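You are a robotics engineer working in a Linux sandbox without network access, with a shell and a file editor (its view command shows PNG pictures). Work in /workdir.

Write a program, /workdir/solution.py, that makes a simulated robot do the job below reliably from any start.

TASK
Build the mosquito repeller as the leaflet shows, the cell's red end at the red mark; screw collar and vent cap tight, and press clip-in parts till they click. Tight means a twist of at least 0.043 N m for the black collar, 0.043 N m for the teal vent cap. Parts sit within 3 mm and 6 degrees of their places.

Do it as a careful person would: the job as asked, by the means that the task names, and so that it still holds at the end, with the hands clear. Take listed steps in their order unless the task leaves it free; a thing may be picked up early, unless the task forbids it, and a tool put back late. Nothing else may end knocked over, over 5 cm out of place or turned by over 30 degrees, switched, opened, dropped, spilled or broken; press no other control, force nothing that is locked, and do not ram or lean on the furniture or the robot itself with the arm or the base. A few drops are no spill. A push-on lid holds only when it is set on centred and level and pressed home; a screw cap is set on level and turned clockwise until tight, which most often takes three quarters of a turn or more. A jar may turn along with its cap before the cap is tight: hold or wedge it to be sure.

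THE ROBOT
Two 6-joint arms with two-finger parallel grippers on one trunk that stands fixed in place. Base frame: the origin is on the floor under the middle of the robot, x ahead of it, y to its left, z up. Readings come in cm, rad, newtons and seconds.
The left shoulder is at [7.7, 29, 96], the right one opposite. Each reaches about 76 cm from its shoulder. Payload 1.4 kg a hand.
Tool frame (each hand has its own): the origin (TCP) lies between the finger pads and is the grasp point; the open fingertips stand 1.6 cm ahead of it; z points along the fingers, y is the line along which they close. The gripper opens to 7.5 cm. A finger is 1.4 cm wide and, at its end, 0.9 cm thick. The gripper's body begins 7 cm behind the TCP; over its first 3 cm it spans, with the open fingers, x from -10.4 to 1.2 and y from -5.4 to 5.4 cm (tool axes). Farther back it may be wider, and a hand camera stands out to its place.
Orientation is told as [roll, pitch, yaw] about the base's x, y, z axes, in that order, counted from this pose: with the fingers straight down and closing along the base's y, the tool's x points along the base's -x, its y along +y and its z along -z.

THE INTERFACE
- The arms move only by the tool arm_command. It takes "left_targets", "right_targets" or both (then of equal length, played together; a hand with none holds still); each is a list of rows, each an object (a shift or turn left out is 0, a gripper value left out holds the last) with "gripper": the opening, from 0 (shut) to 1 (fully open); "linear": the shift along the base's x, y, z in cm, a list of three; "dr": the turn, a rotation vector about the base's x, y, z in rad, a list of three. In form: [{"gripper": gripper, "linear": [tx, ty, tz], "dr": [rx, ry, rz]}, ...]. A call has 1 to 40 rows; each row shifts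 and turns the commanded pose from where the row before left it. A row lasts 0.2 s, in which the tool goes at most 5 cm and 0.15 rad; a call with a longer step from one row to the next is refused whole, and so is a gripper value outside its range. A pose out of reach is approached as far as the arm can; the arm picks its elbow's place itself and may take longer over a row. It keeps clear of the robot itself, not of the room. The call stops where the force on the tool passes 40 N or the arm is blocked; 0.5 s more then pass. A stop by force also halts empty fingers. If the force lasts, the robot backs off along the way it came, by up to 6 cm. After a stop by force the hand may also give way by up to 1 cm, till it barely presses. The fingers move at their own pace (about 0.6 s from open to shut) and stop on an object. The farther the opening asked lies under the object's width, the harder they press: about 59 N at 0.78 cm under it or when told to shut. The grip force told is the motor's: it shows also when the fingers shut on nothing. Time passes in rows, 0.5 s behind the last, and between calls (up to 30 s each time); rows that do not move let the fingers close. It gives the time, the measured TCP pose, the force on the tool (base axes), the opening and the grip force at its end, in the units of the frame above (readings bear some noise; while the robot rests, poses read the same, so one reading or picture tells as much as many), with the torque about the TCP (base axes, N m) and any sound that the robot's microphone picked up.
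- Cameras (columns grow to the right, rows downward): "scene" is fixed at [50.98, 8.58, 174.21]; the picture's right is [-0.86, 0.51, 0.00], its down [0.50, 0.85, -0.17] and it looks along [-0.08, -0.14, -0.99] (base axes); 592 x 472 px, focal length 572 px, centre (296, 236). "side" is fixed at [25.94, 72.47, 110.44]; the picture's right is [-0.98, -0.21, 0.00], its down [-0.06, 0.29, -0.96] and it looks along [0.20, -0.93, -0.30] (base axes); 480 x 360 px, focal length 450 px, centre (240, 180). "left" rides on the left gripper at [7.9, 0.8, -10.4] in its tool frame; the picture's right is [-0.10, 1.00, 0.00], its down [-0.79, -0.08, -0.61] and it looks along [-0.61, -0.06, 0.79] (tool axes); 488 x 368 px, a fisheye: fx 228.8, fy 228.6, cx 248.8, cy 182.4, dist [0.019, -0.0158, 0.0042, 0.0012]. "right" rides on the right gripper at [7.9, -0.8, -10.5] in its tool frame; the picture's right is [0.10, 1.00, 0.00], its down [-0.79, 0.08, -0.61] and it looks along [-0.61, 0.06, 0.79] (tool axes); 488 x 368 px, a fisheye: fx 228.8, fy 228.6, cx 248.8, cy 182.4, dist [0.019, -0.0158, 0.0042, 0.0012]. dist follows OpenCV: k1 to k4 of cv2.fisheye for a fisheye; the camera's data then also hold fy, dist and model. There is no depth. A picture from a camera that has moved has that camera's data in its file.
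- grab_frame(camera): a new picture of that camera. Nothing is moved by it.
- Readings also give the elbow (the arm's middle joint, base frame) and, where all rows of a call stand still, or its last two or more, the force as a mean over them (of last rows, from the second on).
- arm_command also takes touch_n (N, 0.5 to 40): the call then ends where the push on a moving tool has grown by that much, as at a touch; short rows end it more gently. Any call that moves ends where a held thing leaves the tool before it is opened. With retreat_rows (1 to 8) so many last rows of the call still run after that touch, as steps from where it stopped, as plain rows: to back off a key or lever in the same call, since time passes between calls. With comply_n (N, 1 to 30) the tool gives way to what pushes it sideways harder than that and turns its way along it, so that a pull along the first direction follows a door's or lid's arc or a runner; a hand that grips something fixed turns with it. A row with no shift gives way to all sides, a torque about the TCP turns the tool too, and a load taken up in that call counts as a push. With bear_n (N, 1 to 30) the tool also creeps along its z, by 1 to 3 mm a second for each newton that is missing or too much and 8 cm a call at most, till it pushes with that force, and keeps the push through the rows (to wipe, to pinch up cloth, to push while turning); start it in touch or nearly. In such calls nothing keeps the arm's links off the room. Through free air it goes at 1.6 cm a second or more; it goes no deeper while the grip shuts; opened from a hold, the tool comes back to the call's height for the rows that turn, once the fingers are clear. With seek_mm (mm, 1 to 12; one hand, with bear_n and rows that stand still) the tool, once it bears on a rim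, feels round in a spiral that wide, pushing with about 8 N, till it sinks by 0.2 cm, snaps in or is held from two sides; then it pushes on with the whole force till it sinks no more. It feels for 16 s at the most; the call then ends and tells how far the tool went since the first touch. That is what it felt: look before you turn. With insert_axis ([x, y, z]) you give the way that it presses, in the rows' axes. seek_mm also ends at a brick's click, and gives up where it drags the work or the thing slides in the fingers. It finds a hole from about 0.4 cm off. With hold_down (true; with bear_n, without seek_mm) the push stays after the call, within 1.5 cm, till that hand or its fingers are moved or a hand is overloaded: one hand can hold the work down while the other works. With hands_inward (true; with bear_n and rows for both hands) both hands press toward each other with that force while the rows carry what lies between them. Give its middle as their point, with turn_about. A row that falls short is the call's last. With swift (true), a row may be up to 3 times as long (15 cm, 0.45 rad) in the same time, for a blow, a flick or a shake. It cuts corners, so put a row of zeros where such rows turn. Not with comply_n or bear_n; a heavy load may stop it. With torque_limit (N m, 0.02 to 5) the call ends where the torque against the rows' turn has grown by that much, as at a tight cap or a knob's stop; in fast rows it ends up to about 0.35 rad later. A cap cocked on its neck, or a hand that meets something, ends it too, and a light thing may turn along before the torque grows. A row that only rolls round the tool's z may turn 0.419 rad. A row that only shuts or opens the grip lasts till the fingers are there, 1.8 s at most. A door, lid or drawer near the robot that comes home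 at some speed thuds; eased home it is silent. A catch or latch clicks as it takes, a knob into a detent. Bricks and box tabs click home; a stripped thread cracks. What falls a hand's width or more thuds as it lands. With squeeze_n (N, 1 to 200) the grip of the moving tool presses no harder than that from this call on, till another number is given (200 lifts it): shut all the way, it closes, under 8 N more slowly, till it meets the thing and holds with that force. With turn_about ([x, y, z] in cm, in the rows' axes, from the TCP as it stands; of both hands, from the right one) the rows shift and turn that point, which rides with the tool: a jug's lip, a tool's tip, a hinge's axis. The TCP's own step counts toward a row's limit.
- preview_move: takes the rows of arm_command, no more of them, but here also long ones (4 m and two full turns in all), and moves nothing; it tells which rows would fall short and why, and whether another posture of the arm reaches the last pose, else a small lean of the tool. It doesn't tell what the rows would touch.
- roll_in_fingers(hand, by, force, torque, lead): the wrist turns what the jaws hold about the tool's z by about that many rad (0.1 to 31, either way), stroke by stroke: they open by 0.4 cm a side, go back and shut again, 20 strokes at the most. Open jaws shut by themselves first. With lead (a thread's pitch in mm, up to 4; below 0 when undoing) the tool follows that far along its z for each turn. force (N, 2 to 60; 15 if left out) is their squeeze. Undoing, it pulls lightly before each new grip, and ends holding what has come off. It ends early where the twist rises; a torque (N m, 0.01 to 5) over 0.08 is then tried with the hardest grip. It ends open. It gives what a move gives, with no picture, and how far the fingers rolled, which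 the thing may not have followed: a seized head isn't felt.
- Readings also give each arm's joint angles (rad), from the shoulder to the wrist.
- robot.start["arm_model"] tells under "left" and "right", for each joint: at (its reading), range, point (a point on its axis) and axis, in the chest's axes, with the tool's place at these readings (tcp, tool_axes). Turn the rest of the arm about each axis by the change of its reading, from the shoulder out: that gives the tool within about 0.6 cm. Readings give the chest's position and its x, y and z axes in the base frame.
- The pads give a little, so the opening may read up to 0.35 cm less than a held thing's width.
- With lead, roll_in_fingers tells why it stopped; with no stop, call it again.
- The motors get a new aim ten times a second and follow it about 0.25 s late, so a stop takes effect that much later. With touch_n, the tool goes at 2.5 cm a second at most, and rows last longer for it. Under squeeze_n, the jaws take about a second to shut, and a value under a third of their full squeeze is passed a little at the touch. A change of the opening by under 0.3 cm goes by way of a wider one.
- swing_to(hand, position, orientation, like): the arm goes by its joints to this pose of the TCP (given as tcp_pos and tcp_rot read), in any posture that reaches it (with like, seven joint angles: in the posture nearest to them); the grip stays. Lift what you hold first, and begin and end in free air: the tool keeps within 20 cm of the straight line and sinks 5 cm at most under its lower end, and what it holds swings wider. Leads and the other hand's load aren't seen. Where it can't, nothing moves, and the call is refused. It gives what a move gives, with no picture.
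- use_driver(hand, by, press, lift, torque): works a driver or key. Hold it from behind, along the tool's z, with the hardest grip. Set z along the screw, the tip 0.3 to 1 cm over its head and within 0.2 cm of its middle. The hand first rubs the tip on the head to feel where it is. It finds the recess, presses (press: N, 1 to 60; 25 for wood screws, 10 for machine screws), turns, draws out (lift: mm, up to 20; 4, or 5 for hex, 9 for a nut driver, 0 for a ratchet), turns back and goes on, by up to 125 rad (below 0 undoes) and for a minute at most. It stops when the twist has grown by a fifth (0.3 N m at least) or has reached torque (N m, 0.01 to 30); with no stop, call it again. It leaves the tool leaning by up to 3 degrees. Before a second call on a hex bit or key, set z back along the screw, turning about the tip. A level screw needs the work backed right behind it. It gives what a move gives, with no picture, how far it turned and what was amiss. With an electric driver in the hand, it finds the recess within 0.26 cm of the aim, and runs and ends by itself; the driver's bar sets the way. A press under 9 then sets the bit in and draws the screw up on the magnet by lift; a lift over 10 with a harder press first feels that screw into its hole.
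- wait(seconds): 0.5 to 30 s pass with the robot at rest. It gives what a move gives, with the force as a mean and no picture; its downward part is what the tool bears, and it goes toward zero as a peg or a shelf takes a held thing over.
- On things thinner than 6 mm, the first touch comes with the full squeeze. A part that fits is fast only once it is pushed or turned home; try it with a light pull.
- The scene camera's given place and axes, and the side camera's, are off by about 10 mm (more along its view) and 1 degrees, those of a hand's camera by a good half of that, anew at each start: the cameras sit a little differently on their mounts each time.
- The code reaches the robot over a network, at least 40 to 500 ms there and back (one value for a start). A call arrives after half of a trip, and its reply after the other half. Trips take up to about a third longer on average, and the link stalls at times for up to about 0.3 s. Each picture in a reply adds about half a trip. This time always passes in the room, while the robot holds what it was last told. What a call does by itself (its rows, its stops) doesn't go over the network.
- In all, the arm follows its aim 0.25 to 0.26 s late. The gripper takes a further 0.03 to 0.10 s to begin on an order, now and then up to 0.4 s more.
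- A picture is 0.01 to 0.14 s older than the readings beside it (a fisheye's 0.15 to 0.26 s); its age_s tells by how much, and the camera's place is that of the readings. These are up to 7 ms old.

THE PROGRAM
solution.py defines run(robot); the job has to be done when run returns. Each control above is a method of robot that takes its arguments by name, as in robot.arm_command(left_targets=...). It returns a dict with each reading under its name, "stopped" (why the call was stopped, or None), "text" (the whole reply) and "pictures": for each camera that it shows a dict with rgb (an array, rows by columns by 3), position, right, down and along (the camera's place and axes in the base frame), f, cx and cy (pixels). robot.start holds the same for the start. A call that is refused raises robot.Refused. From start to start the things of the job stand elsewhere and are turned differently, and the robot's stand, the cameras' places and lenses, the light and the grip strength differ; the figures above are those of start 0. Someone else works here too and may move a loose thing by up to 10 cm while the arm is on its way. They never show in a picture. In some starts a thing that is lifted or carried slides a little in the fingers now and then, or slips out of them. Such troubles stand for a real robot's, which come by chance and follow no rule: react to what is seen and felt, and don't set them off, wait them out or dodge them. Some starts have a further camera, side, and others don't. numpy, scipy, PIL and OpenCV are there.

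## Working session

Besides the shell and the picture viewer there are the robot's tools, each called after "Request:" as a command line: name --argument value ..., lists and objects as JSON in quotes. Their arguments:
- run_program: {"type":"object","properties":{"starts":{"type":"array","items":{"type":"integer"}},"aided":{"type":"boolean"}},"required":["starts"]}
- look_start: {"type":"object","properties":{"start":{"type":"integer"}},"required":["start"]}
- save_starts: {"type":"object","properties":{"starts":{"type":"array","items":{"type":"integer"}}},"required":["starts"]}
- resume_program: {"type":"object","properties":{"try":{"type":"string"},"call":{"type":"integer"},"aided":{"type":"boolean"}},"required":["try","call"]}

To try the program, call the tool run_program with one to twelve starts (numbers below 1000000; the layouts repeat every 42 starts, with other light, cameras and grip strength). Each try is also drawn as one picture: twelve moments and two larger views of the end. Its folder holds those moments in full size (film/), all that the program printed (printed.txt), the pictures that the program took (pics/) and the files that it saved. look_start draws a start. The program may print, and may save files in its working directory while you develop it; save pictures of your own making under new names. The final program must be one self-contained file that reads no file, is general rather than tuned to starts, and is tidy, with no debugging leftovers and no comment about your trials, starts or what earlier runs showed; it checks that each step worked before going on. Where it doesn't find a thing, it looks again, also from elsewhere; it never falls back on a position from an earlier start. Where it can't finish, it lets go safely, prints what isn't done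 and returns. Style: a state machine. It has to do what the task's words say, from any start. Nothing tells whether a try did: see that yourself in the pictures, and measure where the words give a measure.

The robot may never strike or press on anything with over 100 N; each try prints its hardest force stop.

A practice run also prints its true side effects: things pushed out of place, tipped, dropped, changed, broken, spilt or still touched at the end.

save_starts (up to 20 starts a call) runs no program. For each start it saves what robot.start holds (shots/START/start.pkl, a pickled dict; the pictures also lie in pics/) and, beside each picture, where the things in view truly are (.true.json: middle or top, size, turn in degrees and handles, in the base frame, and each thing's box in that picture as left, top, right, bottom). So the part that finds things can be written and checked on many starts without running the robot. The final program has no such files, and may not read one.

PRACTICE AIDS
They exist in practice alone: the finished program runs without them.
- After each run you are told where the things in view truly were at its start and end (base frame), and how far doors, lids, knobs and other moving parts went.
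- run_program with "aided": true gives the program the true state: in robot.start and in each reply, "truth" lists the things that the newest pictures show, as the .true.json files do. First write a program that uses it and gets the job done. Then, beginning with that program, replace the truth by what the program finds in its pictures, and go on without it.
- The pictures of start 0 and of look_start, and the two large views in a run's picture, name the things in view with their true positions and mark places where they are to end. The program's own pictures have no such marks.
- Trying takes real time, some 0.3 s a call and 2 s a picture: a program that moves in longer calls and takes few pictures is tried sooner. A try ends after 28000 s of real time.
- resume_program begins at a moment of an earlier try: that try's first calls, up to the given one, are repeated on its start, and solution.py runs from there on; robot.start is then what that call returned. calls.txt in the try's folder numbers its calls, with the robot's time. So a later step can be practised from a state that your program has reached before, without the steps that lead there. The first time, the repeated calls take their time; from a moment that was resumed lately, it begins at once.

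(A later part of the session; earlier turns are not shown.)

```bash
cd /workdir && cat src/k_job.py
```

```text
# ---------------------------------------------------------------- the job

MOST_TROUBLES, MOST_GRIPS, MOST_MISSES = 12, 16, 14     # for each part
SQUEEZE, PRESSES = 40, (8, 14, 21, 28)                  # N
TIGHT = 0.043                                           # N m
SLIPPING_TWIST = 3.7 * TIGHT                            # the fingers slip on a screwed part at about this twist
FINGER_FRICTION = 0.73
SINK_PER_RAD = 0.05


class Job:
    """The state machine. Each state is a method that returns the next state."""

    def __init__(self, robot):
        self.bench, self.refusal = Bench(robot), robot.Refused
        self.todo, self.leg, self.foot_slides = list(STEPS), None, 0
        self.begin_part()

    def begin_part(self):
        self.troubles, self.grips, self.shunned = 0, 0, []
        self.turn, self.ledges, self.misses, self.pressed = 0, [], [], []
        self.engaged, self.screwed, self.stiff_strokes = False, 0.0, 0
        self.bench.sounds.clear()
        self.heard_before = 0

    def run(self):
        state = self.survey
        while state:
            state = self.step(state)

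    def step(self, state):
        try:
            return state()
        except (Trouble, self.refusal, np.linalg.LinAlgError) as trouble:
            print(trouble)
            self.troubles += 1
            if state == self.finish:
                return None
            return self.recover if self.troubles < MOST_TROUBLES + 4 else self.finish

    @property
    def name(self):
        return self.todo[0]

    @property
    def part(self):
        return PARTS[self.name]

    @property
    def hand(self):
        return self.leg.hand

    @property
    def holding(self):
        return bool(self.leg and self.hand.held)

    @property
    def tip(self):
        """The point of the held part that has to find its way in (tool frame)."""
        return self.hand.held.middle if self.name == "cell" else self.hand.held.T[:3, 3]

    @property
    def clicked(self):
        return self.part.fixing == CLIP and self.bench.sounds[self.heard_before:][-1:] == ["snap"]

    @property
    def open_clips(self):
        """How many clips are open, going by what has been heard since this part was begun."""
        return (self.part.fixing == CLIP) + self.bench.sounds.count("pop") - self.bench.sounds.count("snap")

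    @property
    def carrier(self):
        return self.bench.things[self.part.carrier]

    @property
    def seat(self):
        return seat_poses(self.name, self.carrier)[self.turn]

    def over_seat(self, height):
        """The tool pose that holds the part this far above its seat."""
        return shifted(self.seat, height * EZ) @ inverse(self.hand.held.T)

    def offset(self):
        """Where the tip is from its place at home, in the carrier's axes."""
        return (apply(self.hand.tool, self.tip) - apply(self.over_seat(0), self.tip)) @ self.carrier.T[:3, :3]

    def widest_opening(self, T, relief):
        openings = np.minimum(self.leg.width + np.array([2.4, 1.6, 1.1, 0.7, 0.5]), Arm.OPEN)
        return next((opening for opening in openings if relief.close_room(T, self.leg.width, opening + 0.3) > 0), openings[-1])

    def goal_costs(self, goals, relief):
        """How badly each of some poses suits the part as it is held."""
        tools = goals @ inverse(self.hand.held.T)
        joints, reach = self.hand.cal.solve(tools)
        reach = np.minimum(reach, self.hand.cal.solve(shifted(tools, 3 * EZ))[1])
        room = relief.close_room(tools, self.leg.width, self.leg.width + 1.0)
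        cost = 10 * np.maximum(0.3 - reach, 0) + 100 * (reach < 0.02) + 5 * np.maximum(0.2 - room, 0)
        return cost + 4 * tools[:, 2, 1] ** 2 + 2 * (1 + tools[:, 2, 2]) + 0.3 * np.abs(joints[:, 5])

    def hover(self, hand, T, opening=None, name=None):
        """Goes above a tool pose and makes sure that everything around it is still in its place."""
        relief = self.bench.relief()
        self.bench.use(hand)
        hand.travel(hand.clear_above(T, relief, opening or hand.width), relief, opening)
        self.bench.check_around(self.bench.look(hand, name), T[:3, 3], name)

    def withdraw(self, hand):
        hand.slide(hand.clear_above(hand.tool, self.bench.relief(), hand.width))

    def close_on(self, name):
        """Takes the leg's grip on a part and returns the part's pose in the tool frame."""
        bench, hand, leg, thing = self.bench, self.hand, self.leg, self.bench.things[name]
        planned = squared_up(name, thing.T)

        def grasp(back=0.0):
            T = aligned(name, thing.T, planned) @ leg.grip
            return shifted(T, back * unit(EZ - T[2, 1] * T[:3, 1]))

        self.hover(hand, grasp(2), self.widest_opening(grasp(), bench.relief(*{name} - {"foot"})), name)
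        self.shunned.append((hand, grasp()))
        if abs(grasp()[2, 1]) > 0.1:
            hand.slide(grasp(2))
        hand.slide(grasp(0.5))
        bench.look(hand, name)
        hand.settle(grasp(), FINGERTIP * EZ, within=0.07, tilt=0.025)
        before = inverse(hand.tool) @ thing.T
        hand.grip(0, squeeze_n=SQUEEZE)
        if not (0.5 * leg.width if leg.goals is None else leg.width - 0.37) < hand.width < leg.width + 0.2:
            raise Trouble(f"the fingers missed the {PARTS[name].title}")
        self.shunned.pop()
        return before

    # States: finding and picking up.

    def survey(self):
        self.bench.survey()
        return self.locate

    def locate(self):
        bench = self.bench
        if self.troubles >= MOST_TROUBLES or self.grips > MOST_GRIPS:
            return self.put_aside if self.holding else self.finish
        bench.find_lost(0.3 * self.troubles, needed=("foot", self.name))
        for name in ("foot", self.name):
            if name in bench.lost:
                raise Trouble(f"the {PARTS[name].title} is nowhere to be seen")
        if self.holding:
            return self.approach if self.leg.final else self.put_aside
        if bench.things[self.name].base:
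            return self.check
        if "refill" in self.todo and self.foot_slides < 3:
            self.leg = better_place(bench)
            if self.leg:
                return self.slide_foot
        bench.inspect(self.name, bench.things[self.name].middle, 2, 19, 0.3 * self.troubles)
        if self.name in bench.lost:
            raise Trouble(f"the {self.part.title} is not where it was")
        return self.plan

    def slide_foot(self):
        bench, hand, foot = self.bench, self.hand, self.bench.things["foot"]
        self.foot_slides += 1
        shift = self.leg.goals[:3, 3] - foot.T[:3, 3]
        held = self.close_on("foot")
        hand.slide(shifted(hand.tool, shift), 0.6, free=False)
        hand.relax()
        foot.T = shifted(foot.T, (hand.tool @ held - foot.T)[:3, 3] * [1, 1, 0])
        foot.cov = RESTING
        hand.open_to(hand.opening)
        self.withdraw(hand)
        bench.inspect("foot", foot.middle, 2, 25)
        return self.locate

    def plan(self):
        self.grips += 1
        name, bench, shunned = self.name, self.bench, self.shunned
        self.leg = (Planner(name, bench).first_leg(shunned) or Planner(name, bench, bold=True).first_leg(shunned)
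                    or freeing_leg(name, bench, shunned))
        if not self.leg:
            raise Trouble(f"no grip takes the {self.part.title} to its place")
        return self.pick

    def pick(self):
        hand, leg = self.hand, self.leg
        before = self.close_on(self.name)
        hand.take(self.name, before if leg.goals is None else gripped(self.name, before))
        del self.bench.things[self.name]
        hand.slide(shifted(hand.tool, 2 * EZ), 0.6)
        if leg.goals is None:
            return self.put_aside
        return self.approach if leg.final else self.set_down

    def put_aside(self):
        """Picks free spots for the held part, so that it can be gripped anew. A freed part keeps its attitude."""
        planner, T = Planner(self.name, self.bench), self.hand.tool @ self.hand.held.T
        for rests in (planner.steady_rests(), [T[:3, :3]])[self.leg.goals is None:]:
            stops = planner.stops(rests, T[:3, 3])[0]
            goals = (stops[norm(stops[:, :2, 3] - T[:2, 3], axis=1) > 3, None] @ planner.turns()).reshape(-1, 4, 4)
            if len(goals) and self.goal_costs(goals, planner.relief).min() < 5:
                break
        if not len(goals):
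            raise Trouble(f"there is no free spot for the {self.part.title}")
        self.leg.goals, self.leg.final = goals, False
        return self.set_down

    def set_down(self):
        bench, hand, relief, shape = self.bench, self.hand, self.bench.relief(), SHAPES[self.name]
        goals, closing = self.leg.goals, hand.held.T[1, :3]
        middles, levels = goals[:, :3] @ [*shape.middle, 1], (goals[:, 2, :3] @ shape.corners.T).min(1) + goals[:, 2, 3]
        tilted = np.array([laid(shape, goals[:, :3, :3] @ rotation(slack * closing), middles, levels) for slack in (0, -SLACK, SLACK)])
        costs = np.array([self.goal_costs(poses, relief) + 0.7 * (k > 0) for k, poses in enumerate(tilted)])
        slack, k = np.unravel_index(costs.argmin(), costs.shape)
        self.hover(hand, tilted[slack, k] @ inverse(hand.held.T))
        tool = tilted[slack, k] @ inverse(hand.held.T)
        hand.slide(shifted(tool, 0.4 * EZ))
        hand.settle(tool, FINGERTIP * EZ, within=0.3, tilt=0.03, above=(0.1, 0.55))
        hand.dip((hand.tool - tool)[2, 3] + 0.25, FINGERTIP * EZ)
        hand.relax()
        drift = (apply(hand.tool, hand.held.middle) - middles[k]) * [1, 1, 0]
        bench.place(Thing(self.name, shifted(goals[k], drift), RESTING, level=True))
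        hand.open_to(self.widest_opening(hand.tool, relief))
        self.withdraw(hand)
        return self.locate

    # States: fitting.

    def approach(self):
        self.turn = self.goal_costs(shifted(seat_poses(self.name, self.carrier), self.part.spare * EZ), self.bench.relief()).argmin()
        self.hover(self.hand, self.over_seat(0), name=self.part.carrier)
        self.ledges, self.misses, self.heard_before = list(self.part.ledges), [], len(self.bench.sounds)
        return self.align

    def align(self):
        """Lines the part up just above the next rim, where the hole is likeliest to be."""
        bench, hand, ledge = self.bench, self.hand, self.ledges[0]
        aside = self.carrier.T[:3, :3] @ likeliest_hole(self.misses, self.part.play)
        if self.goal_costs(shifted(self.seat, self.part.spare * EZ)[None], bench.relief())[0] > 5:
            print(f"the {self.part.title} sits badly in the fingers")
            return self.put_aside
        if self.offset()[2] > ledge + 1.0:
            hand.slide(self.over_seat(ledge + 0.5), 0.6)
        for k in range(3):
            if k or not self.misses:
                bench.look(hand, self.part.carrier)
            if hand.settle(shifted(self.over_seat(ledge), aside), self.tip, within=0.045, above=(0.18, 0.7),
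                           tilt=0.008 + 0.04 / hand.held.shape.radius, free=ledge == self.part.ledges[0]) < 0.35:
                break
        return self.insert

    def insert(self):
        """Dips the part past the next rim, and looks how far it has got."""
        hand, part, ledge = self.hand, self.part, self.ledges[0]
        last = len(self.ledges) == 1
        self.engaged = part.fixing == SCREW and last
        hand.dip(self.offset()[2] - ledge + part.throat + 0.35, self.tip)
        hand.relax()
        if self.clicked:
            return self.release
        self.bench.look(hand, part.carrier)
        height = self.offset()[2]
        if self.engaged:
            return self.screw
        if part.fixing == CLIP and last:
            return self.press if height < ledge - 0.12 else self.caught
        if height > ledge - part.throat:
            return self.caught
        if last:
            return self.sink
        self.ledges, self.misses = self.ledges[1:], []
        return self.align if height > self.ledges[0] else self.insert

    def caught(self):
        """The part has come down on the rim. The height of that touch tells how it is really held."""
        before = self.offset()
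        rise = self.ledges[0] - 0.03 - before[2]
        self.hand.touched(self.tip, rise * (0.8 if rise < 0 else 0.3 if self.misses else 0.6))
        self.misses = [miss + self.offset() - before for miss in (*self.misses, before)]
        if len(self.misses) > MOST_MISSES:
            self.leg.final = self.name == "wick" and self.troubles % 3 < 2
            raise Trouble(f"the {self.part.title} does not find its way in")
        return self.align

    def sink(self):
        """Lowers a loose part to the bottom."""
        hand, spare = self.hand, self.part.spare
        if self.offset()[2] > spare + 0.4:
            hand.slide(self.over_seat(spare + 0.2), 0.4, free=False)
        hand.push(4, self.tip)
        hand.relax()
        self.bench.look(hand, self.part.carrier)
        if self.offset()[2] > self.ledges[0] - self.part.throat:
            return self.caught
        self.engaged = True
        return self.release

    def press_until(self, done, hand, point):
        for force in PRESSES:
            if not done():
                hand.push(force, point)
        hand.relax()

    def press(self):
        self.press_until(lambda: "snap" in self.bench.sounds[self.heard_before:], self.hand, self.tip)
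        if "snap" in self.bench.sounds[self.heard_before:]:
            return self.release
        self.bench.look(self.hand, self.part.carrier)
        return self.release if self.offset()[2] < 0.1 else self.caught

    def turned(self, angle, height):
        """The tool pose after a clockwise turn about the seat's axis."""
        R, axis = about(2, -angle), self.seat[:3, 3]
        return pose(R, axis - R @ axis) @ self.over_seat(height)

    def stroke_ends(self):
        """How far the hand can turn back and on about the seat's axis."""
        angles = np.arange(-40, 41) / 10
        tools = self.turned(angles, 0.1)
        room = self.bench.relief().close_room(tools, self.leg.width, self.leg.width + 1.0, tight=True)
        blocked = angles[(self.hand.cal.solve(tools)[1] < 0.07) | (room < min(room[40], 0) - 0.1)]
        first, last = blocked[blocked < 0].max(initial=-4) + 0.1, blocked[blocked > 0].min(initial=4) - 0.1
        if last - first < 0.7:
            raise Trouble(f"there is no room to turn the {self.part.title}")
        return first, last

    def arc(self, end, sink=0.0, **options):
        """Turns the hand about the seat's axis to an angle, sinking by so much for each rad."""
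        hand, roll = self.hand, self.hand.u[5]
        turns = np.linspace(0, end - self.angle, int(abs(end - self.angle) / 0.12) + 2)[1:]
        try:
            hand.follow([hand.cal.joints_for(self.turned(self.angle + turn, max(self.height - sink * turn, 0))) for turn in turns], **options)
        finally:
            turn = roll - hand.u[5]
            self.angle, self.height = self.angle + turn, max(self.height - sink * turn, 0)

    def screw(self):
        self.angle, self.height = 0.0, np.clip(self.offset()[2] - 0.15, 0, self.part.ledges[-1])
        self.range, self.screwed, self.stiff_strokes = self.stroke_ends(), 0.0, 0
        return self.stroke if self.range[1] > 0.6 else self.wind_back

    def stroke(self):
        """Turns the part on, with a grip so light that the fingers slip once it is well past tight."""
        hand, start, stiff = self.hand, self.angle, False
        hand.grip(0, squeeze_n=100 * SLIPPING_TWIST / (FINGER_FRICTION * self.leg.width))
        if abs(hand.width - self.leg.width) > 0.3:
            raise Trouble(f"the {self.part.title} is not between the fingers")
        end = min(self.range[1], start + 0.7) if self.stiff_strokes else self.range[1]
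        try:
            for angle in np.linspace(start, end, int((end - start) / 1.5) + 2)[1:]:
                if not stiff:
                    self.arc(angle, SINK_PER_RAD, free=False, ease=False, torque_limit=1.5 * TIGHT)
                    stiff = hand.twist > SLIPPING_TWIST
        except Stopped as stop:
            stiff = "torque" in str(stop)
        self.screwed += self.angle - start + 0.1
        self.stiff_strokes = self.stiff_strokes + 1 if stiff else 0
        return self.release if self.stiff_strokes >= 3 or self.screwed > 25 else self.wind_back

    def wind_back(self):
        """Lets go, and centres the hand for the next stroke."""
        hand = self.hand
        hand.relax()
        hand.grip(self.leg.width + 0.9)
        if self.range[1] - self.angle < 1:
            self.arc(max(self.range[0], self.angle - 2) if self.stiff_strokes else self.range[0])
        hand.settle(self.turned(self.angle, self.height), hand.held.middle, within=0.08, tilt=0.03, above=(-0.15, 0.15))
        return self.stroke

    def release(self):
        bench, hand, self.engaged = self.bench, self.hand, False
        hand.relax()
        base, opening = self.carrier.base or self.carrier, self.widest_opening(hand.tool, bench.relief())
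        bench.place(Thing(self.name, inverse(base.T) @ self.seat, base=base))
        self.leg.grip, self.pressed = inverse(squared_up(self.name, self.seat)) @ self.over_seat(0.1), []
        hand.open_to(opening)
        self.withdraw(hand)
        return self.check

    def seen_home(self, views):
        seen, rise = self.bench.measure(self.name, views)
        return seen.rating > (SURE if len(views) == 1 else 0.6) and rise < 0.25, seen.rating > FOUND and rise < 1.5

    def check(self):
        """A clip-in part is home if it has clicked; any other must be seen in its place."""
        bench, part = self.bench, self.part
        if self.open_clips > 0 and self.to_press():
            return self.press_home
        home = near = part.fixing == CLIP and self.open_clips <= 0
        if not home and not self.pressed:
            home, near = self.seen_home([bench.look(self.hand, self.name)])
        if not home:
            bench.views = []
            bench.look_around(bench.things[self.name].middle, 18, 0.3 * self.troubles, self.name)
            home, near = self.seen_home(bench.views) if bench.views else (False, False)
        if home and (part.fixing != SCREW or self.stiff_strokes):
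            if self.open_clips > 0:
                print("a clip has not been heard to click")
            self.todo.pop(0)
            self.begin_part()
            return self.locate if self.todo else self.finish
        print(f"the {part.title} is not home yet")
        self.troubles += 1
        if self.troubles >= MOST_TROUBLES:
            return self.finish
        if part.fixing == SCREW and near:
            return self.grip_again
        bench.lose(self.name)
        return self.locate

    def to_press(self):
        """The fitted parts whose clips may be open, and that have not been pressed yet."""
        fitted = [name for name in reversed(STEPS) if name in self.bench.things and self.bench.things[name].base]
        on_top = [name for name in fitted if STEPS.index(name) > STEPS.index("button")][:1]
        names = [name for name in (*on_top, "button", "lens", "cover") if name in fitted and (PARTS[name].fixing == CLIP or name == "cap")]
        return [name for name in names if name not in self.pressed and (name == self.name or "pop" in self.bench.sounds)]

    def press_home(self):
        """Presses on top of a fitted part with the fingertips."""
        name, point = self.to_press()[0], FINGERTIP * EZ
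        self.pressed.append(name)
        leg = pressing_leg(name, self.bench)
        if leg:
            hand, before = leg.hand, self.open_clips
            self.hover(hand, shifted(self.bench.things[name].T @ leg.grip, 0.5 * EZ), leg.width, name)
            tool = shifted(self.bench.things[name].T @ leg.grip, 0.2 * EZ)
            hand.slide(shifted(tool, 0.8 * EZ))
            hand.settle(tool, point, within=0.08, tilt=0.04, above=(0.5, 1.0))
            hand.dip(1.1, point)
            self.press_until(lambda: self.open_clips < before, hand, point)
            self.withdraw(hand)
        return self.check

    def grip_again(self):
        """Goes back to a part that sits on its thread, where it must not be lifted."""
        self.close_on(self.name)
        self.hand.take(self.name, inverse(self.hand.tool) @ self.seat)
        del self.bench.things[self.name]
        self.engaged = True
        return self.screw

    # States: when something went wrong, and at the end.

    def recover(self):
        for hand in self.bench.hands:
            if hand.held and hand.emptied and not self.engaged:
                self.bench.lost[self.name], hand.held = apply(hand.tool, hand.held.middle), None
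            if hand.held and (self.engaged or self.leg.final and self.clicked):
                return self.release
            if not hand.held and hand.width < hand.opening - 0.3:
                hand.open_to(hand.opening)
            self.withdraw(hand)
        return self.locate

    def finish(self):
        if self.todo:
            print("Not done:", ", ".join(PARTS[name].title for name in self.todo))
        relief = self.bench.relief()
        if self.holding:
            hand = self.hand
            hand.slide(shifted(hand.tool, -max(relief.wide_room(hand.tool, hand.width, hand.load_points) - 0.2, 0) * EZ))
            hand.open_to(self.leg.width + 1)
        for hand in self.bench.hands:
            hand.park(relief)


def run(robot):
    Job(robot).run()
```

```bash
cd /workdir && cat src/a_geometry.py src/b_arm.py
```

```text
"""Builds the mosquito repeller.

Lengths are in cm and angles in rad; a pose is a 4 x 4 matrix in the base frame.
The hand cameras locate themselves and the parts by fitting edge models, a planner picks
grips (standing parts up or passing them between the hands where needed), and a state
machine takes the parts through the leaflet's steps, checking each before the next.
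"""
from copy import copy
from dataclasses import dataclass
from itertools import product

import cv2
import numpy as np
from scipy.spatial.transform import Rotation

cv2.setNumThreads(1)

# ---------------------------------------------------------------- geometry

EX, EY, EZ = np.eye(3)
DOWN = np.diag([-1.0, 1.0, -1.0])
TABLE = 75.0
QUARTER = np.pi / 2
norm = np.linalg.norm


def dot(a, b):
    return a[..., 0] * b[..., 0] + a[..., 1] * b[..., 1] + a[..., 2] * b[..., 2]


def unit(v):
    v = np.asarray(v, float)
    return v / (np.sqrt(np.einsum("...i,...i", v, v))[..., None] + 1e-12)


def cross(a, b):
    return np.stack([a[..., i] * b[..., j] - a[..., j] * b[..., i] for i, j in ((1, 2), (2, 0), (0, 1))], -1)


def rotation(vector):
    return cv2.Rodrigues(np.asarray(vector, float))[0]


def rotation_vector(R):
    return Rotation.from_matrix(R).as_rotvec()


def about(axis, angle):
    """Rotation matrices about a coordinate axis (0, 1, 2), for any array of angles."""
    angle = np.asarray(angle, float)
    i, j = (axis + 1) % 3, (axis + 2) % 3
    R = np.zeros(angle.shape + (3, 3))
    R[..., axis, axis] = 1
    R[..., i, i] = R[..., j, j] = np.cos(angle)
    R[..., j, i] = np.sin(angle)
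    R[..., i, j] = -np.sin(angle)
    return R


def pose(R=np.eye(3), t=(0, 0, 0)):
    R, t = np.asarray(R, float), np.asarray(t, float)
    T = np.zeros(np.broadcast_shapes(R.shape[:-2], t.shape[:-1]) + (4, 4))
    T[..., :3, :3], T[..., :3, 3], T[..., 3, 3] = R, t, 1
    return T


def inverse(T):
    R = np.swapaxes(T[..., :3, :3], -1, -2)
    return pose(R, -(R @ T[..., :3, 3:])[..., 0])


def apply(T, X):
    return np.asarray(X, float) @ T[:3, :3].T + T[:3, 3]


def shifted(T, d):
    T = T.copy()
    T[..., :3, 3] += d
    return T


def nudged(T, d):
    """T shifted by d[:3] and turned about its own origin by d[3:]."""
    return pose(rotation(d[3:]) @ T[:3, :3], T[:3, 3] + d[:3])


def gap(A, B):
    """The nudge that takes B to A."""
    return np.r_[A[:3, 3] - B[:3, 3], rotation_vector(A[:3, :3] @ B[:3, :3].T)]


def turn_onto(a, b):
    """The shortest rotation that takes direction a to direction b."""
    axis = cross(a, b)
    if norm(axis) < 1e-6:
        axis = cross(a, EX if abs(a[0]) < 0.9 else EY) * 1e-6
    return rotation(unit(axis * 1e6) * np.arctan2(norm(cross(a, b)), a @ b))


def angle_between(a, b):
    return np.arccos(np.clip(dot(a, b), -1, 1))


def wrap(angle, period=2 * np.pi):
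    return (angle + period / 2) % period - period / 2


def lever(offset):
    """Turns a nudge about one point into the same motion about a point offset from it."""
    L = np.eye(6)
    L[:3, 3:] = cross(np.eye(3), np.asarray(offset, float)).T
    return L


def spread(*sigmas):
    return np.diag(np.square(sigmas).astype(float))


class Trouble(Exception):
    """A step did not work out; the state machine decides what to try next."""


# ---------------------------------------------------------------- the arms

class Chain:
    """Closed-form kinematics. Joints: azimuth, shoulder, elbow, wrist pitch, wrist lean, roll."""

    REAL = [0, 1, 3, 4, 5, 6]
    ZERO = np.array([0, 0, 1, 1, 1, 0]) * np.pi / 2
    LEAST_ELBOW = -1.05

    def __init__(self, model, chest):
        point = np.array(model["point"])[self.REAL] + chest
        axis = np.array(model["axis"])[self.REAL]
        mirror = np.sign(axis[0, 2])
        self.sign = np.array([mirror, 1, 1, 1, -mirror, -mirror])
        u = self.joints(model["at"])
        self.low, self.high = np.sort(self.joints(np.array(model["range"]).T), axis=0)
        self.low[2] = max(self.low[2], self.LEAST_ELBOW)
        self.base = point[0] * [1, 1, 0]
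        wrist = point[5] + axis[5] * ((point[4] - point[5]) @ axis[5])
        links = np.diff([self.base, point[1], point[2], point[3], wrist], axis=0) @ about(2, u[0])
        pitches = np.r_[0, np.cumsum(u[1:4])]
        self.links = np.array([about(1, -a) @ v * [1, 0, 1] for a, v in zip(pitches, links)])
        self.hand = np.array(model["tool_axes"]) @ (model["tcp"] + chest - wrist) * [1, 0, 1]

    def joints(self, reading):
        return (np.asarray(reading)[..., self.REAL] - self.ZERO) * self.sign

    def frames(self, u):
        yaw = about(2, u[..., 0])
        pitches = np.cumsum(u[..., 1:4], -1)
        turns = [yaw] + [yaw @ about(1, pitches[..., k]) for k in range(3)]
        points = [self.base + 0 * yaw[..., 0]]
        for R, link in zip(turns, self.links):
            points.append(points[-1] + R @ link)
        R = turns[3] @ about(0, u[..., 4]) @ about(2, u[..., 5]) @ DOWN
        axes = [yaw[..., 2]] + [yaw[..., 1]] * 3 + [turns[3][..., 0], -R[..., 2]]
        return pose(R, points[-1] + R @ self.hand), points + points[-1:], axes

    def forward(self, u):
        return self.frames(np.asarray(u))[0]

    def jacobian(self, u, at=None):
        T, points, axes = self.frames(u)
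        axes = np.array(axes)
        at = T[:3, 3] if at is None else at
        return np.vstack([cross(axes, at - np.array(points)).T, axes.T])

    def solve(self, T):
        """Joints for tool poses, and how far they stay inside their limits (negative: no)."""
        R = T[..., :3, :3]
        wrist = T[..., :3, 3] - R @ self.hand - self.base
        yaw = np.arctan2(wrist[..., 1], wrist[..., 0])
        M = about(2, -yaw) @ R @ DOWN
        lean = -np.arcsin(np.clip(M[..., 1, 2], -1, 1))
        pitch = np.arctan2(M[..., 0, 2], M[..., 2, 2])
        roll = np.arctan2(M[..., 1, 0], M[..., 1, 1])
        last = about(1, pitch) @ self.links[3] + self.links[0]
        r = np.hypot(wrist[..., 0], wrist[..., 1]) - last[..., 0]
        z = wrist[..., 2] - last[..., 2]
        d, (a, b) = np.hypot(r, z), norm(self.links[1:3], axis=1)
        bends = np.arctan2(self.links[1:3, 0], self.links[1:3, 2])
        inner = lambda a, b: np.arccos(np.clip((a * a + d * d - b * b) / (2 * a * d), -1, 1))
        upper = np.arctan2(r, z) - inner(a, b) - bends[0]
        fore = np.arctan2(r, z) + inner(b, a) - bends[1]
        u = np.stack([yaw, upper, fore - upper, pitch - fore, lean, roll], -1)
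        return u, np.minimum(u - self.low, self.high - u).min(-1)


class Calibration:
    """Kalman filter on how the true arm differs from its readings.

    State: joint offsets, play, sag under weight, a shift of the base, and a local
    remainder that is forgotten as the arm moves on.
    """

    PLAY = np.array([0.003, 0.001, 0.001, 0.002, 0.003, 0.0045])
    LOCAL = np.array([0.003, 0.003, 0.004, 0.005, 0.004, 0.005])

    def __init__(self, chain):
        self.chain = chain
        self.x = np.r_[np.zeros(6), self.PLAY, np.zeros(12)]
        self.P = spread(*[0.03] * 6, *[0.0012] * 6, *[0.015] * 3, 2.5, 2.5, 0.5, *self.LOCAL)
        self.side = np.zeros(6)

    def follow(self, step):
        self.side = np.clip(self.side + step / (self.PLAY + 0.001), -1, 1)
        keep = np.exp(-np.abs(step[:5]).sum() / 0.8 - abs(step[5]) / 2)
        scale = np.r_[np.ones(18), [keep] * 6]
        self.x *= scale
        self.P *= np.outer(scale, scale)
        self.P[18:, 18:] += spread(*self.LOCAL) * (1 - keep ** 2) + 0.0002 ** 2 * np.eye(6)

    def terms(self, u, side=None):
        """The matrix that takes the state to joint errors."""
        T, points, axes = self.chain.frames(u)
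        sag = np.zeros((6, 3))
        weight = 0.7 * points[4] + 0.3 * T[:3, 3]
        for k in range(3):
            sag[k + 1, k] = cross(weight - points[k + 1], -EZ) @ axes[k + 1] / 30
        side = self.side if side is None else side
        return np.hstack([np.eye(6), -np.diag(side), sag, np.zeros((6, 3)), np.eye(6)])

    def true_pose(self, u, side=None):
        return shifted(self.chain.forward(u + self.terms(u, side) @ self.x), self.x[15:18])

    def sensitivity(self, u, at):
        F = self.chain.jacobian(u, at) @ self.terms(u)
        F[:3, 15:18] = np.eye(3)
        return F

    def joints_for(self, T, side=None):
        """The readings at which the tool truly has pose T."""
        u, _ = self.chain.solve(shifted(T, -self.x[15:18]))
        return u - self.terms(u - self.terms(u, side) @ self.x, side) @ self.x

    def solve(self, T):
        """Approximate readings and margins to the limits for many true poses."""
        u, _ = self.chain.solve(shifted(T, -self.x[15:18]))
        u = u - self.x[:6]
        return u, np.minimum(u - self.chain.low, self.chain.high - u).min(-1)

    def learn(self, F, prior, change, posterior):
        gain = self.P @ F.T @ np.linalg.inv(prior)
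        self.x += gain @ change
        self.P -= gain @ (prior - posterior) @ gain.T


class Stopped(Trouble):
    """The robot has cut a move short."""


class Arm:
    """Moves one arm in joint space, leading each joint by its friction."""

    OPEN = 7.5
    LEVER = np.array([40, 35, 35, 24, 17, 6.0])
    FRICTION = np.array([6.4, 2.7, 14.5, 11.7, 11, 10.8]) / 1000
    FRICTION_PER_REACH = np.array([0, 0.52, 0, 0, 0, 0]) / 1000
    SAG = np.array([0, -3, -3, 0, 0, 0]) / 1000
    PULSES = (0.5, 1, 0.4, 1, 0.4, 1, 0.3, 0)
    STIFFNESS = np.array([80, 80, 80, 10, 10, 10.0])
    SHOULDER = np.eye(6)[1]

    def __init__(self, robot, name, sounds):
        self.robot, self.name, self.sounds = robot, name, sounds
        self.chain = Chain(robot.start["arm_model"][name], np.array(robot.start["chest position"]))
        self.cal = Calibration(self.chain)
        self.trim, self.u = np.zeros((2, 6)), None
        self.read(robot.start)
        self.aim = self.u.copy()
        self.commanded = self.chain.forward(self.aim)

    def read(self, reply):
        self.reading = list(reply[self.name + "_joint angles"])
        u = self.chain.joints(self.reading)
        told = pose(Rotation.from_euler("xyz", reply[self.name + "_tcp_rot"]).as_matrix() @ DOWN, reply[self.name + "_tcp_pos"])
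        weights = np.repeat([0.08, 1.3], 3)
        J = weights[:, None] * self.chain.jacobian(u)
        u += np.linalg.solve(J.T @ J + np.eye(6), J.T @ (weights * gap(told, self.chain.forward(u))))
        if self.u is not None:
            self.cal.follow(u - self.u)
        self.u, self.width = u, reply[self.name + "_gripper_width"]
        self.twist = reply[self.name + "_ft_torque"][2]
        for line in reply["text"].splitlines():
            if line.startswith("heard:"):
                self.sounds += line[6:].replace(",", " ").split()

    @property
    def tool(self):
        return self.cal.true_pose(self.u)

    def send(self, aims, opening=None, **options):
        """Runs one row for each joint aim, adding rows wherever a step would be too long."""
        rows, last = [], self.commanded
        for aim in aims:
            aim = np.clip(aim, self.chain.low - [0, 0, 0.2, 0, 0, 0] + 0.005, self.chain.high - 0.005)
            d = gap(self.chain.forward(aim), last)
            n = int(max(norm(d[:3]) / 4.9, norm(d[3:]) / 0.147)) + 1
            rows += [d / n] * n
            last, self.aim = nudged(last, d), aim
        while rows:
            batch, rows = rows[:40], rows[40:]
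            targets = [{"linear": d[:3].tolist(), "dr": d[3:].tolist()} for d in batch]
            if opening is not None:
                targets[0]["gripper"] = float(np.clip(opening / self.OPEN, 0, 1))
            reply = self.robot.arm_command(**{self.name + "_targets": targets}, **options)
            self.read(reply)
            if reply["stopped"] or "out of reach" in reply["text"]:
                self.resync()
                raise Stopped(f"the {self.name} arm did not get through: {reply['stopped'] or 'out of reach'}")
        self.commanded = last

    def resync(self):
        """A stop shifts the commanded pose; this sets it to where the arm stands."""
        self.aim = self.u.copy()
        self.commanded = T = self.chain.forward(self.aim)
        try:
            self.read(self.robot.swing_to(hand=self.name, position=T[:3, 3].tolist(), like=self.reading,
                                          orientation=Rotation.from_matrix(T[:3, :3] @ DOWN).as_euler("xyz").tolist()))
        except self.robot.Refused:
            pass

    def led(self, u, heading):
        """The aim at which the joints slide to u (heading 1 or -1) or rest there (0)."""
        points = self.chain.frames(u)[1]
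        friction = self.FRICTION + self.FRICTION_PER_REACH * norm((points[4] - points[1])[:2])
        return u + self.SAG + self.trim.mean(0) + heading * (friction + (self.trim[1] - self.trim[0]) / 2)

    def heading(self, step):
        return np.sign(step) * (np.abs(step) * self.LEVER > 0.012)

    def adapt(self, goal, heading):
        """A joint that fell short or went too far gets more or less lead the next time."""
        change = 0.2 * np.clip(goal - self.u, -0.006, 0.006)
        self.trim = np.clip(self.trim + change * np.array([heading < 0, heading > 0]), -0.004, 0.004)

    def follow(self, path, opening=None, free=True, ease=True, **options):
        """Passes through joint waypoints, one to a row; at the last it eases off or keeps up its pull."""
        headings = self.heading(np.diff([self.u, *path], axis=0))
        aims = [self.led(u, heading) for u, heading in zip(path, headings)]
        moved = np.abs(path[-1] - self.u) > 0.01
        self.send([*aims, aims[-1], *[aims[-1], self.led(path[-1], 0.3 * headings[-1])] * ease], opening, **options)
        self.adapt(path[-1], headings[-1] * moved * free)

    def nudge(self, step, free=True):
        """A small true step. Short pulses beyond the friction move a joint more evenly than a steady pull."""
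        side = np.clip(self.cal.side + step / (self.cal.PLAY + 0.001), -1, 1)
        step = step + 0.7 * (side - self.cal.side) * self.cal.x[6:12]
        heading = self.heading(step)
        goal = self.u + step * np.abs(heading)
        self.send([self.led(goal, share * heading) + 0.002 * share * heading for share in self.PULSES])
        self.adapt(goal, heading * free)

    def slopes(self, point):
        """How a point of the tool moves, and the tool turns, with each joint."""
        return self.chain.jacobian(self.u, apply(self.chain.forward(self.u), point))

    def settle(self, T, point, within, tilt, above=(-0.08, 0.08), free=True):
        """Servoes a point of the tool to a range of heights above its place in pose T, from where a dip leads there.

        The shoulder and the wrist do this alone unless the tool would end up askew. Returns how far the point went.
        """
        start, fine, wanted = apply(self.tool, point), [1, 3, 4, 5], [0, 1, 2, 5]
        for _ in range(5):
            J = self.slopes(point)
            miss = np.r_[apply(T, point) - apply(self.tool, point), gap(T, self.tool)[3:]]
            step, rise = np.zeros(6), self.SHOULDER / J[2, 1]
            step[fine] = np.linalg.solve(J[np.ix_(wanted, fine)], miss[wanted])
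            height, aside = -step[1] * J[2, 1], norm(J[:2, 3:] @ step[3:])
            if free and norm((miss - J @ step)[3:]) > tilt:
                step = np.linalg.solve(J, miss) + above[1] * rise if height > above[1] - 0.2 else (above[1] - height) * rise
            elif not above[0] < height < above[1]:
                step += np.mean(above) * rise
            elif aside > within or abs(step[5]) > 0.7 * tilt:
                step[1] = 0
            else:
                break
            self.nudge(step, free and height > above[0] - 0.1)
        return norm((apply(self.tool, point) - start)[:2])

    def dip(self, depth, point):
        """Sinks by the shoulder alone: on a slant, but along a line that friction can't bend."""
        step = -depth / self.slopes(point)[2, 1] * self.SHOULDER
        self.send([self.led(self.u + share * step, self.heading(step)) for share in (0.2, 0.4, 0.6, 0.8, 1, 1)])

    def push(self, force, point):
        """Bears down with a point of the tool (N)."""
        J = self.slopes(point)
        aim = self.led(self.u, self.heading(np.linalg.solve(J, -np.eye(6)[2])) * [0, 1, 1, 0, 0, 0])
        aim -= J[2] * force / 100 / self.STIFFNESS
        self.send([self.aim + share * (aim - self.aim) for share in (0.25, 0.5, 0.75, 1, 1, 1)])

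    def relax(self):
        self.send([self.led(self.u, 0)] * 2)

    def grip(self, opening, **options):
        self.send([self.aim], opening, **options)
```

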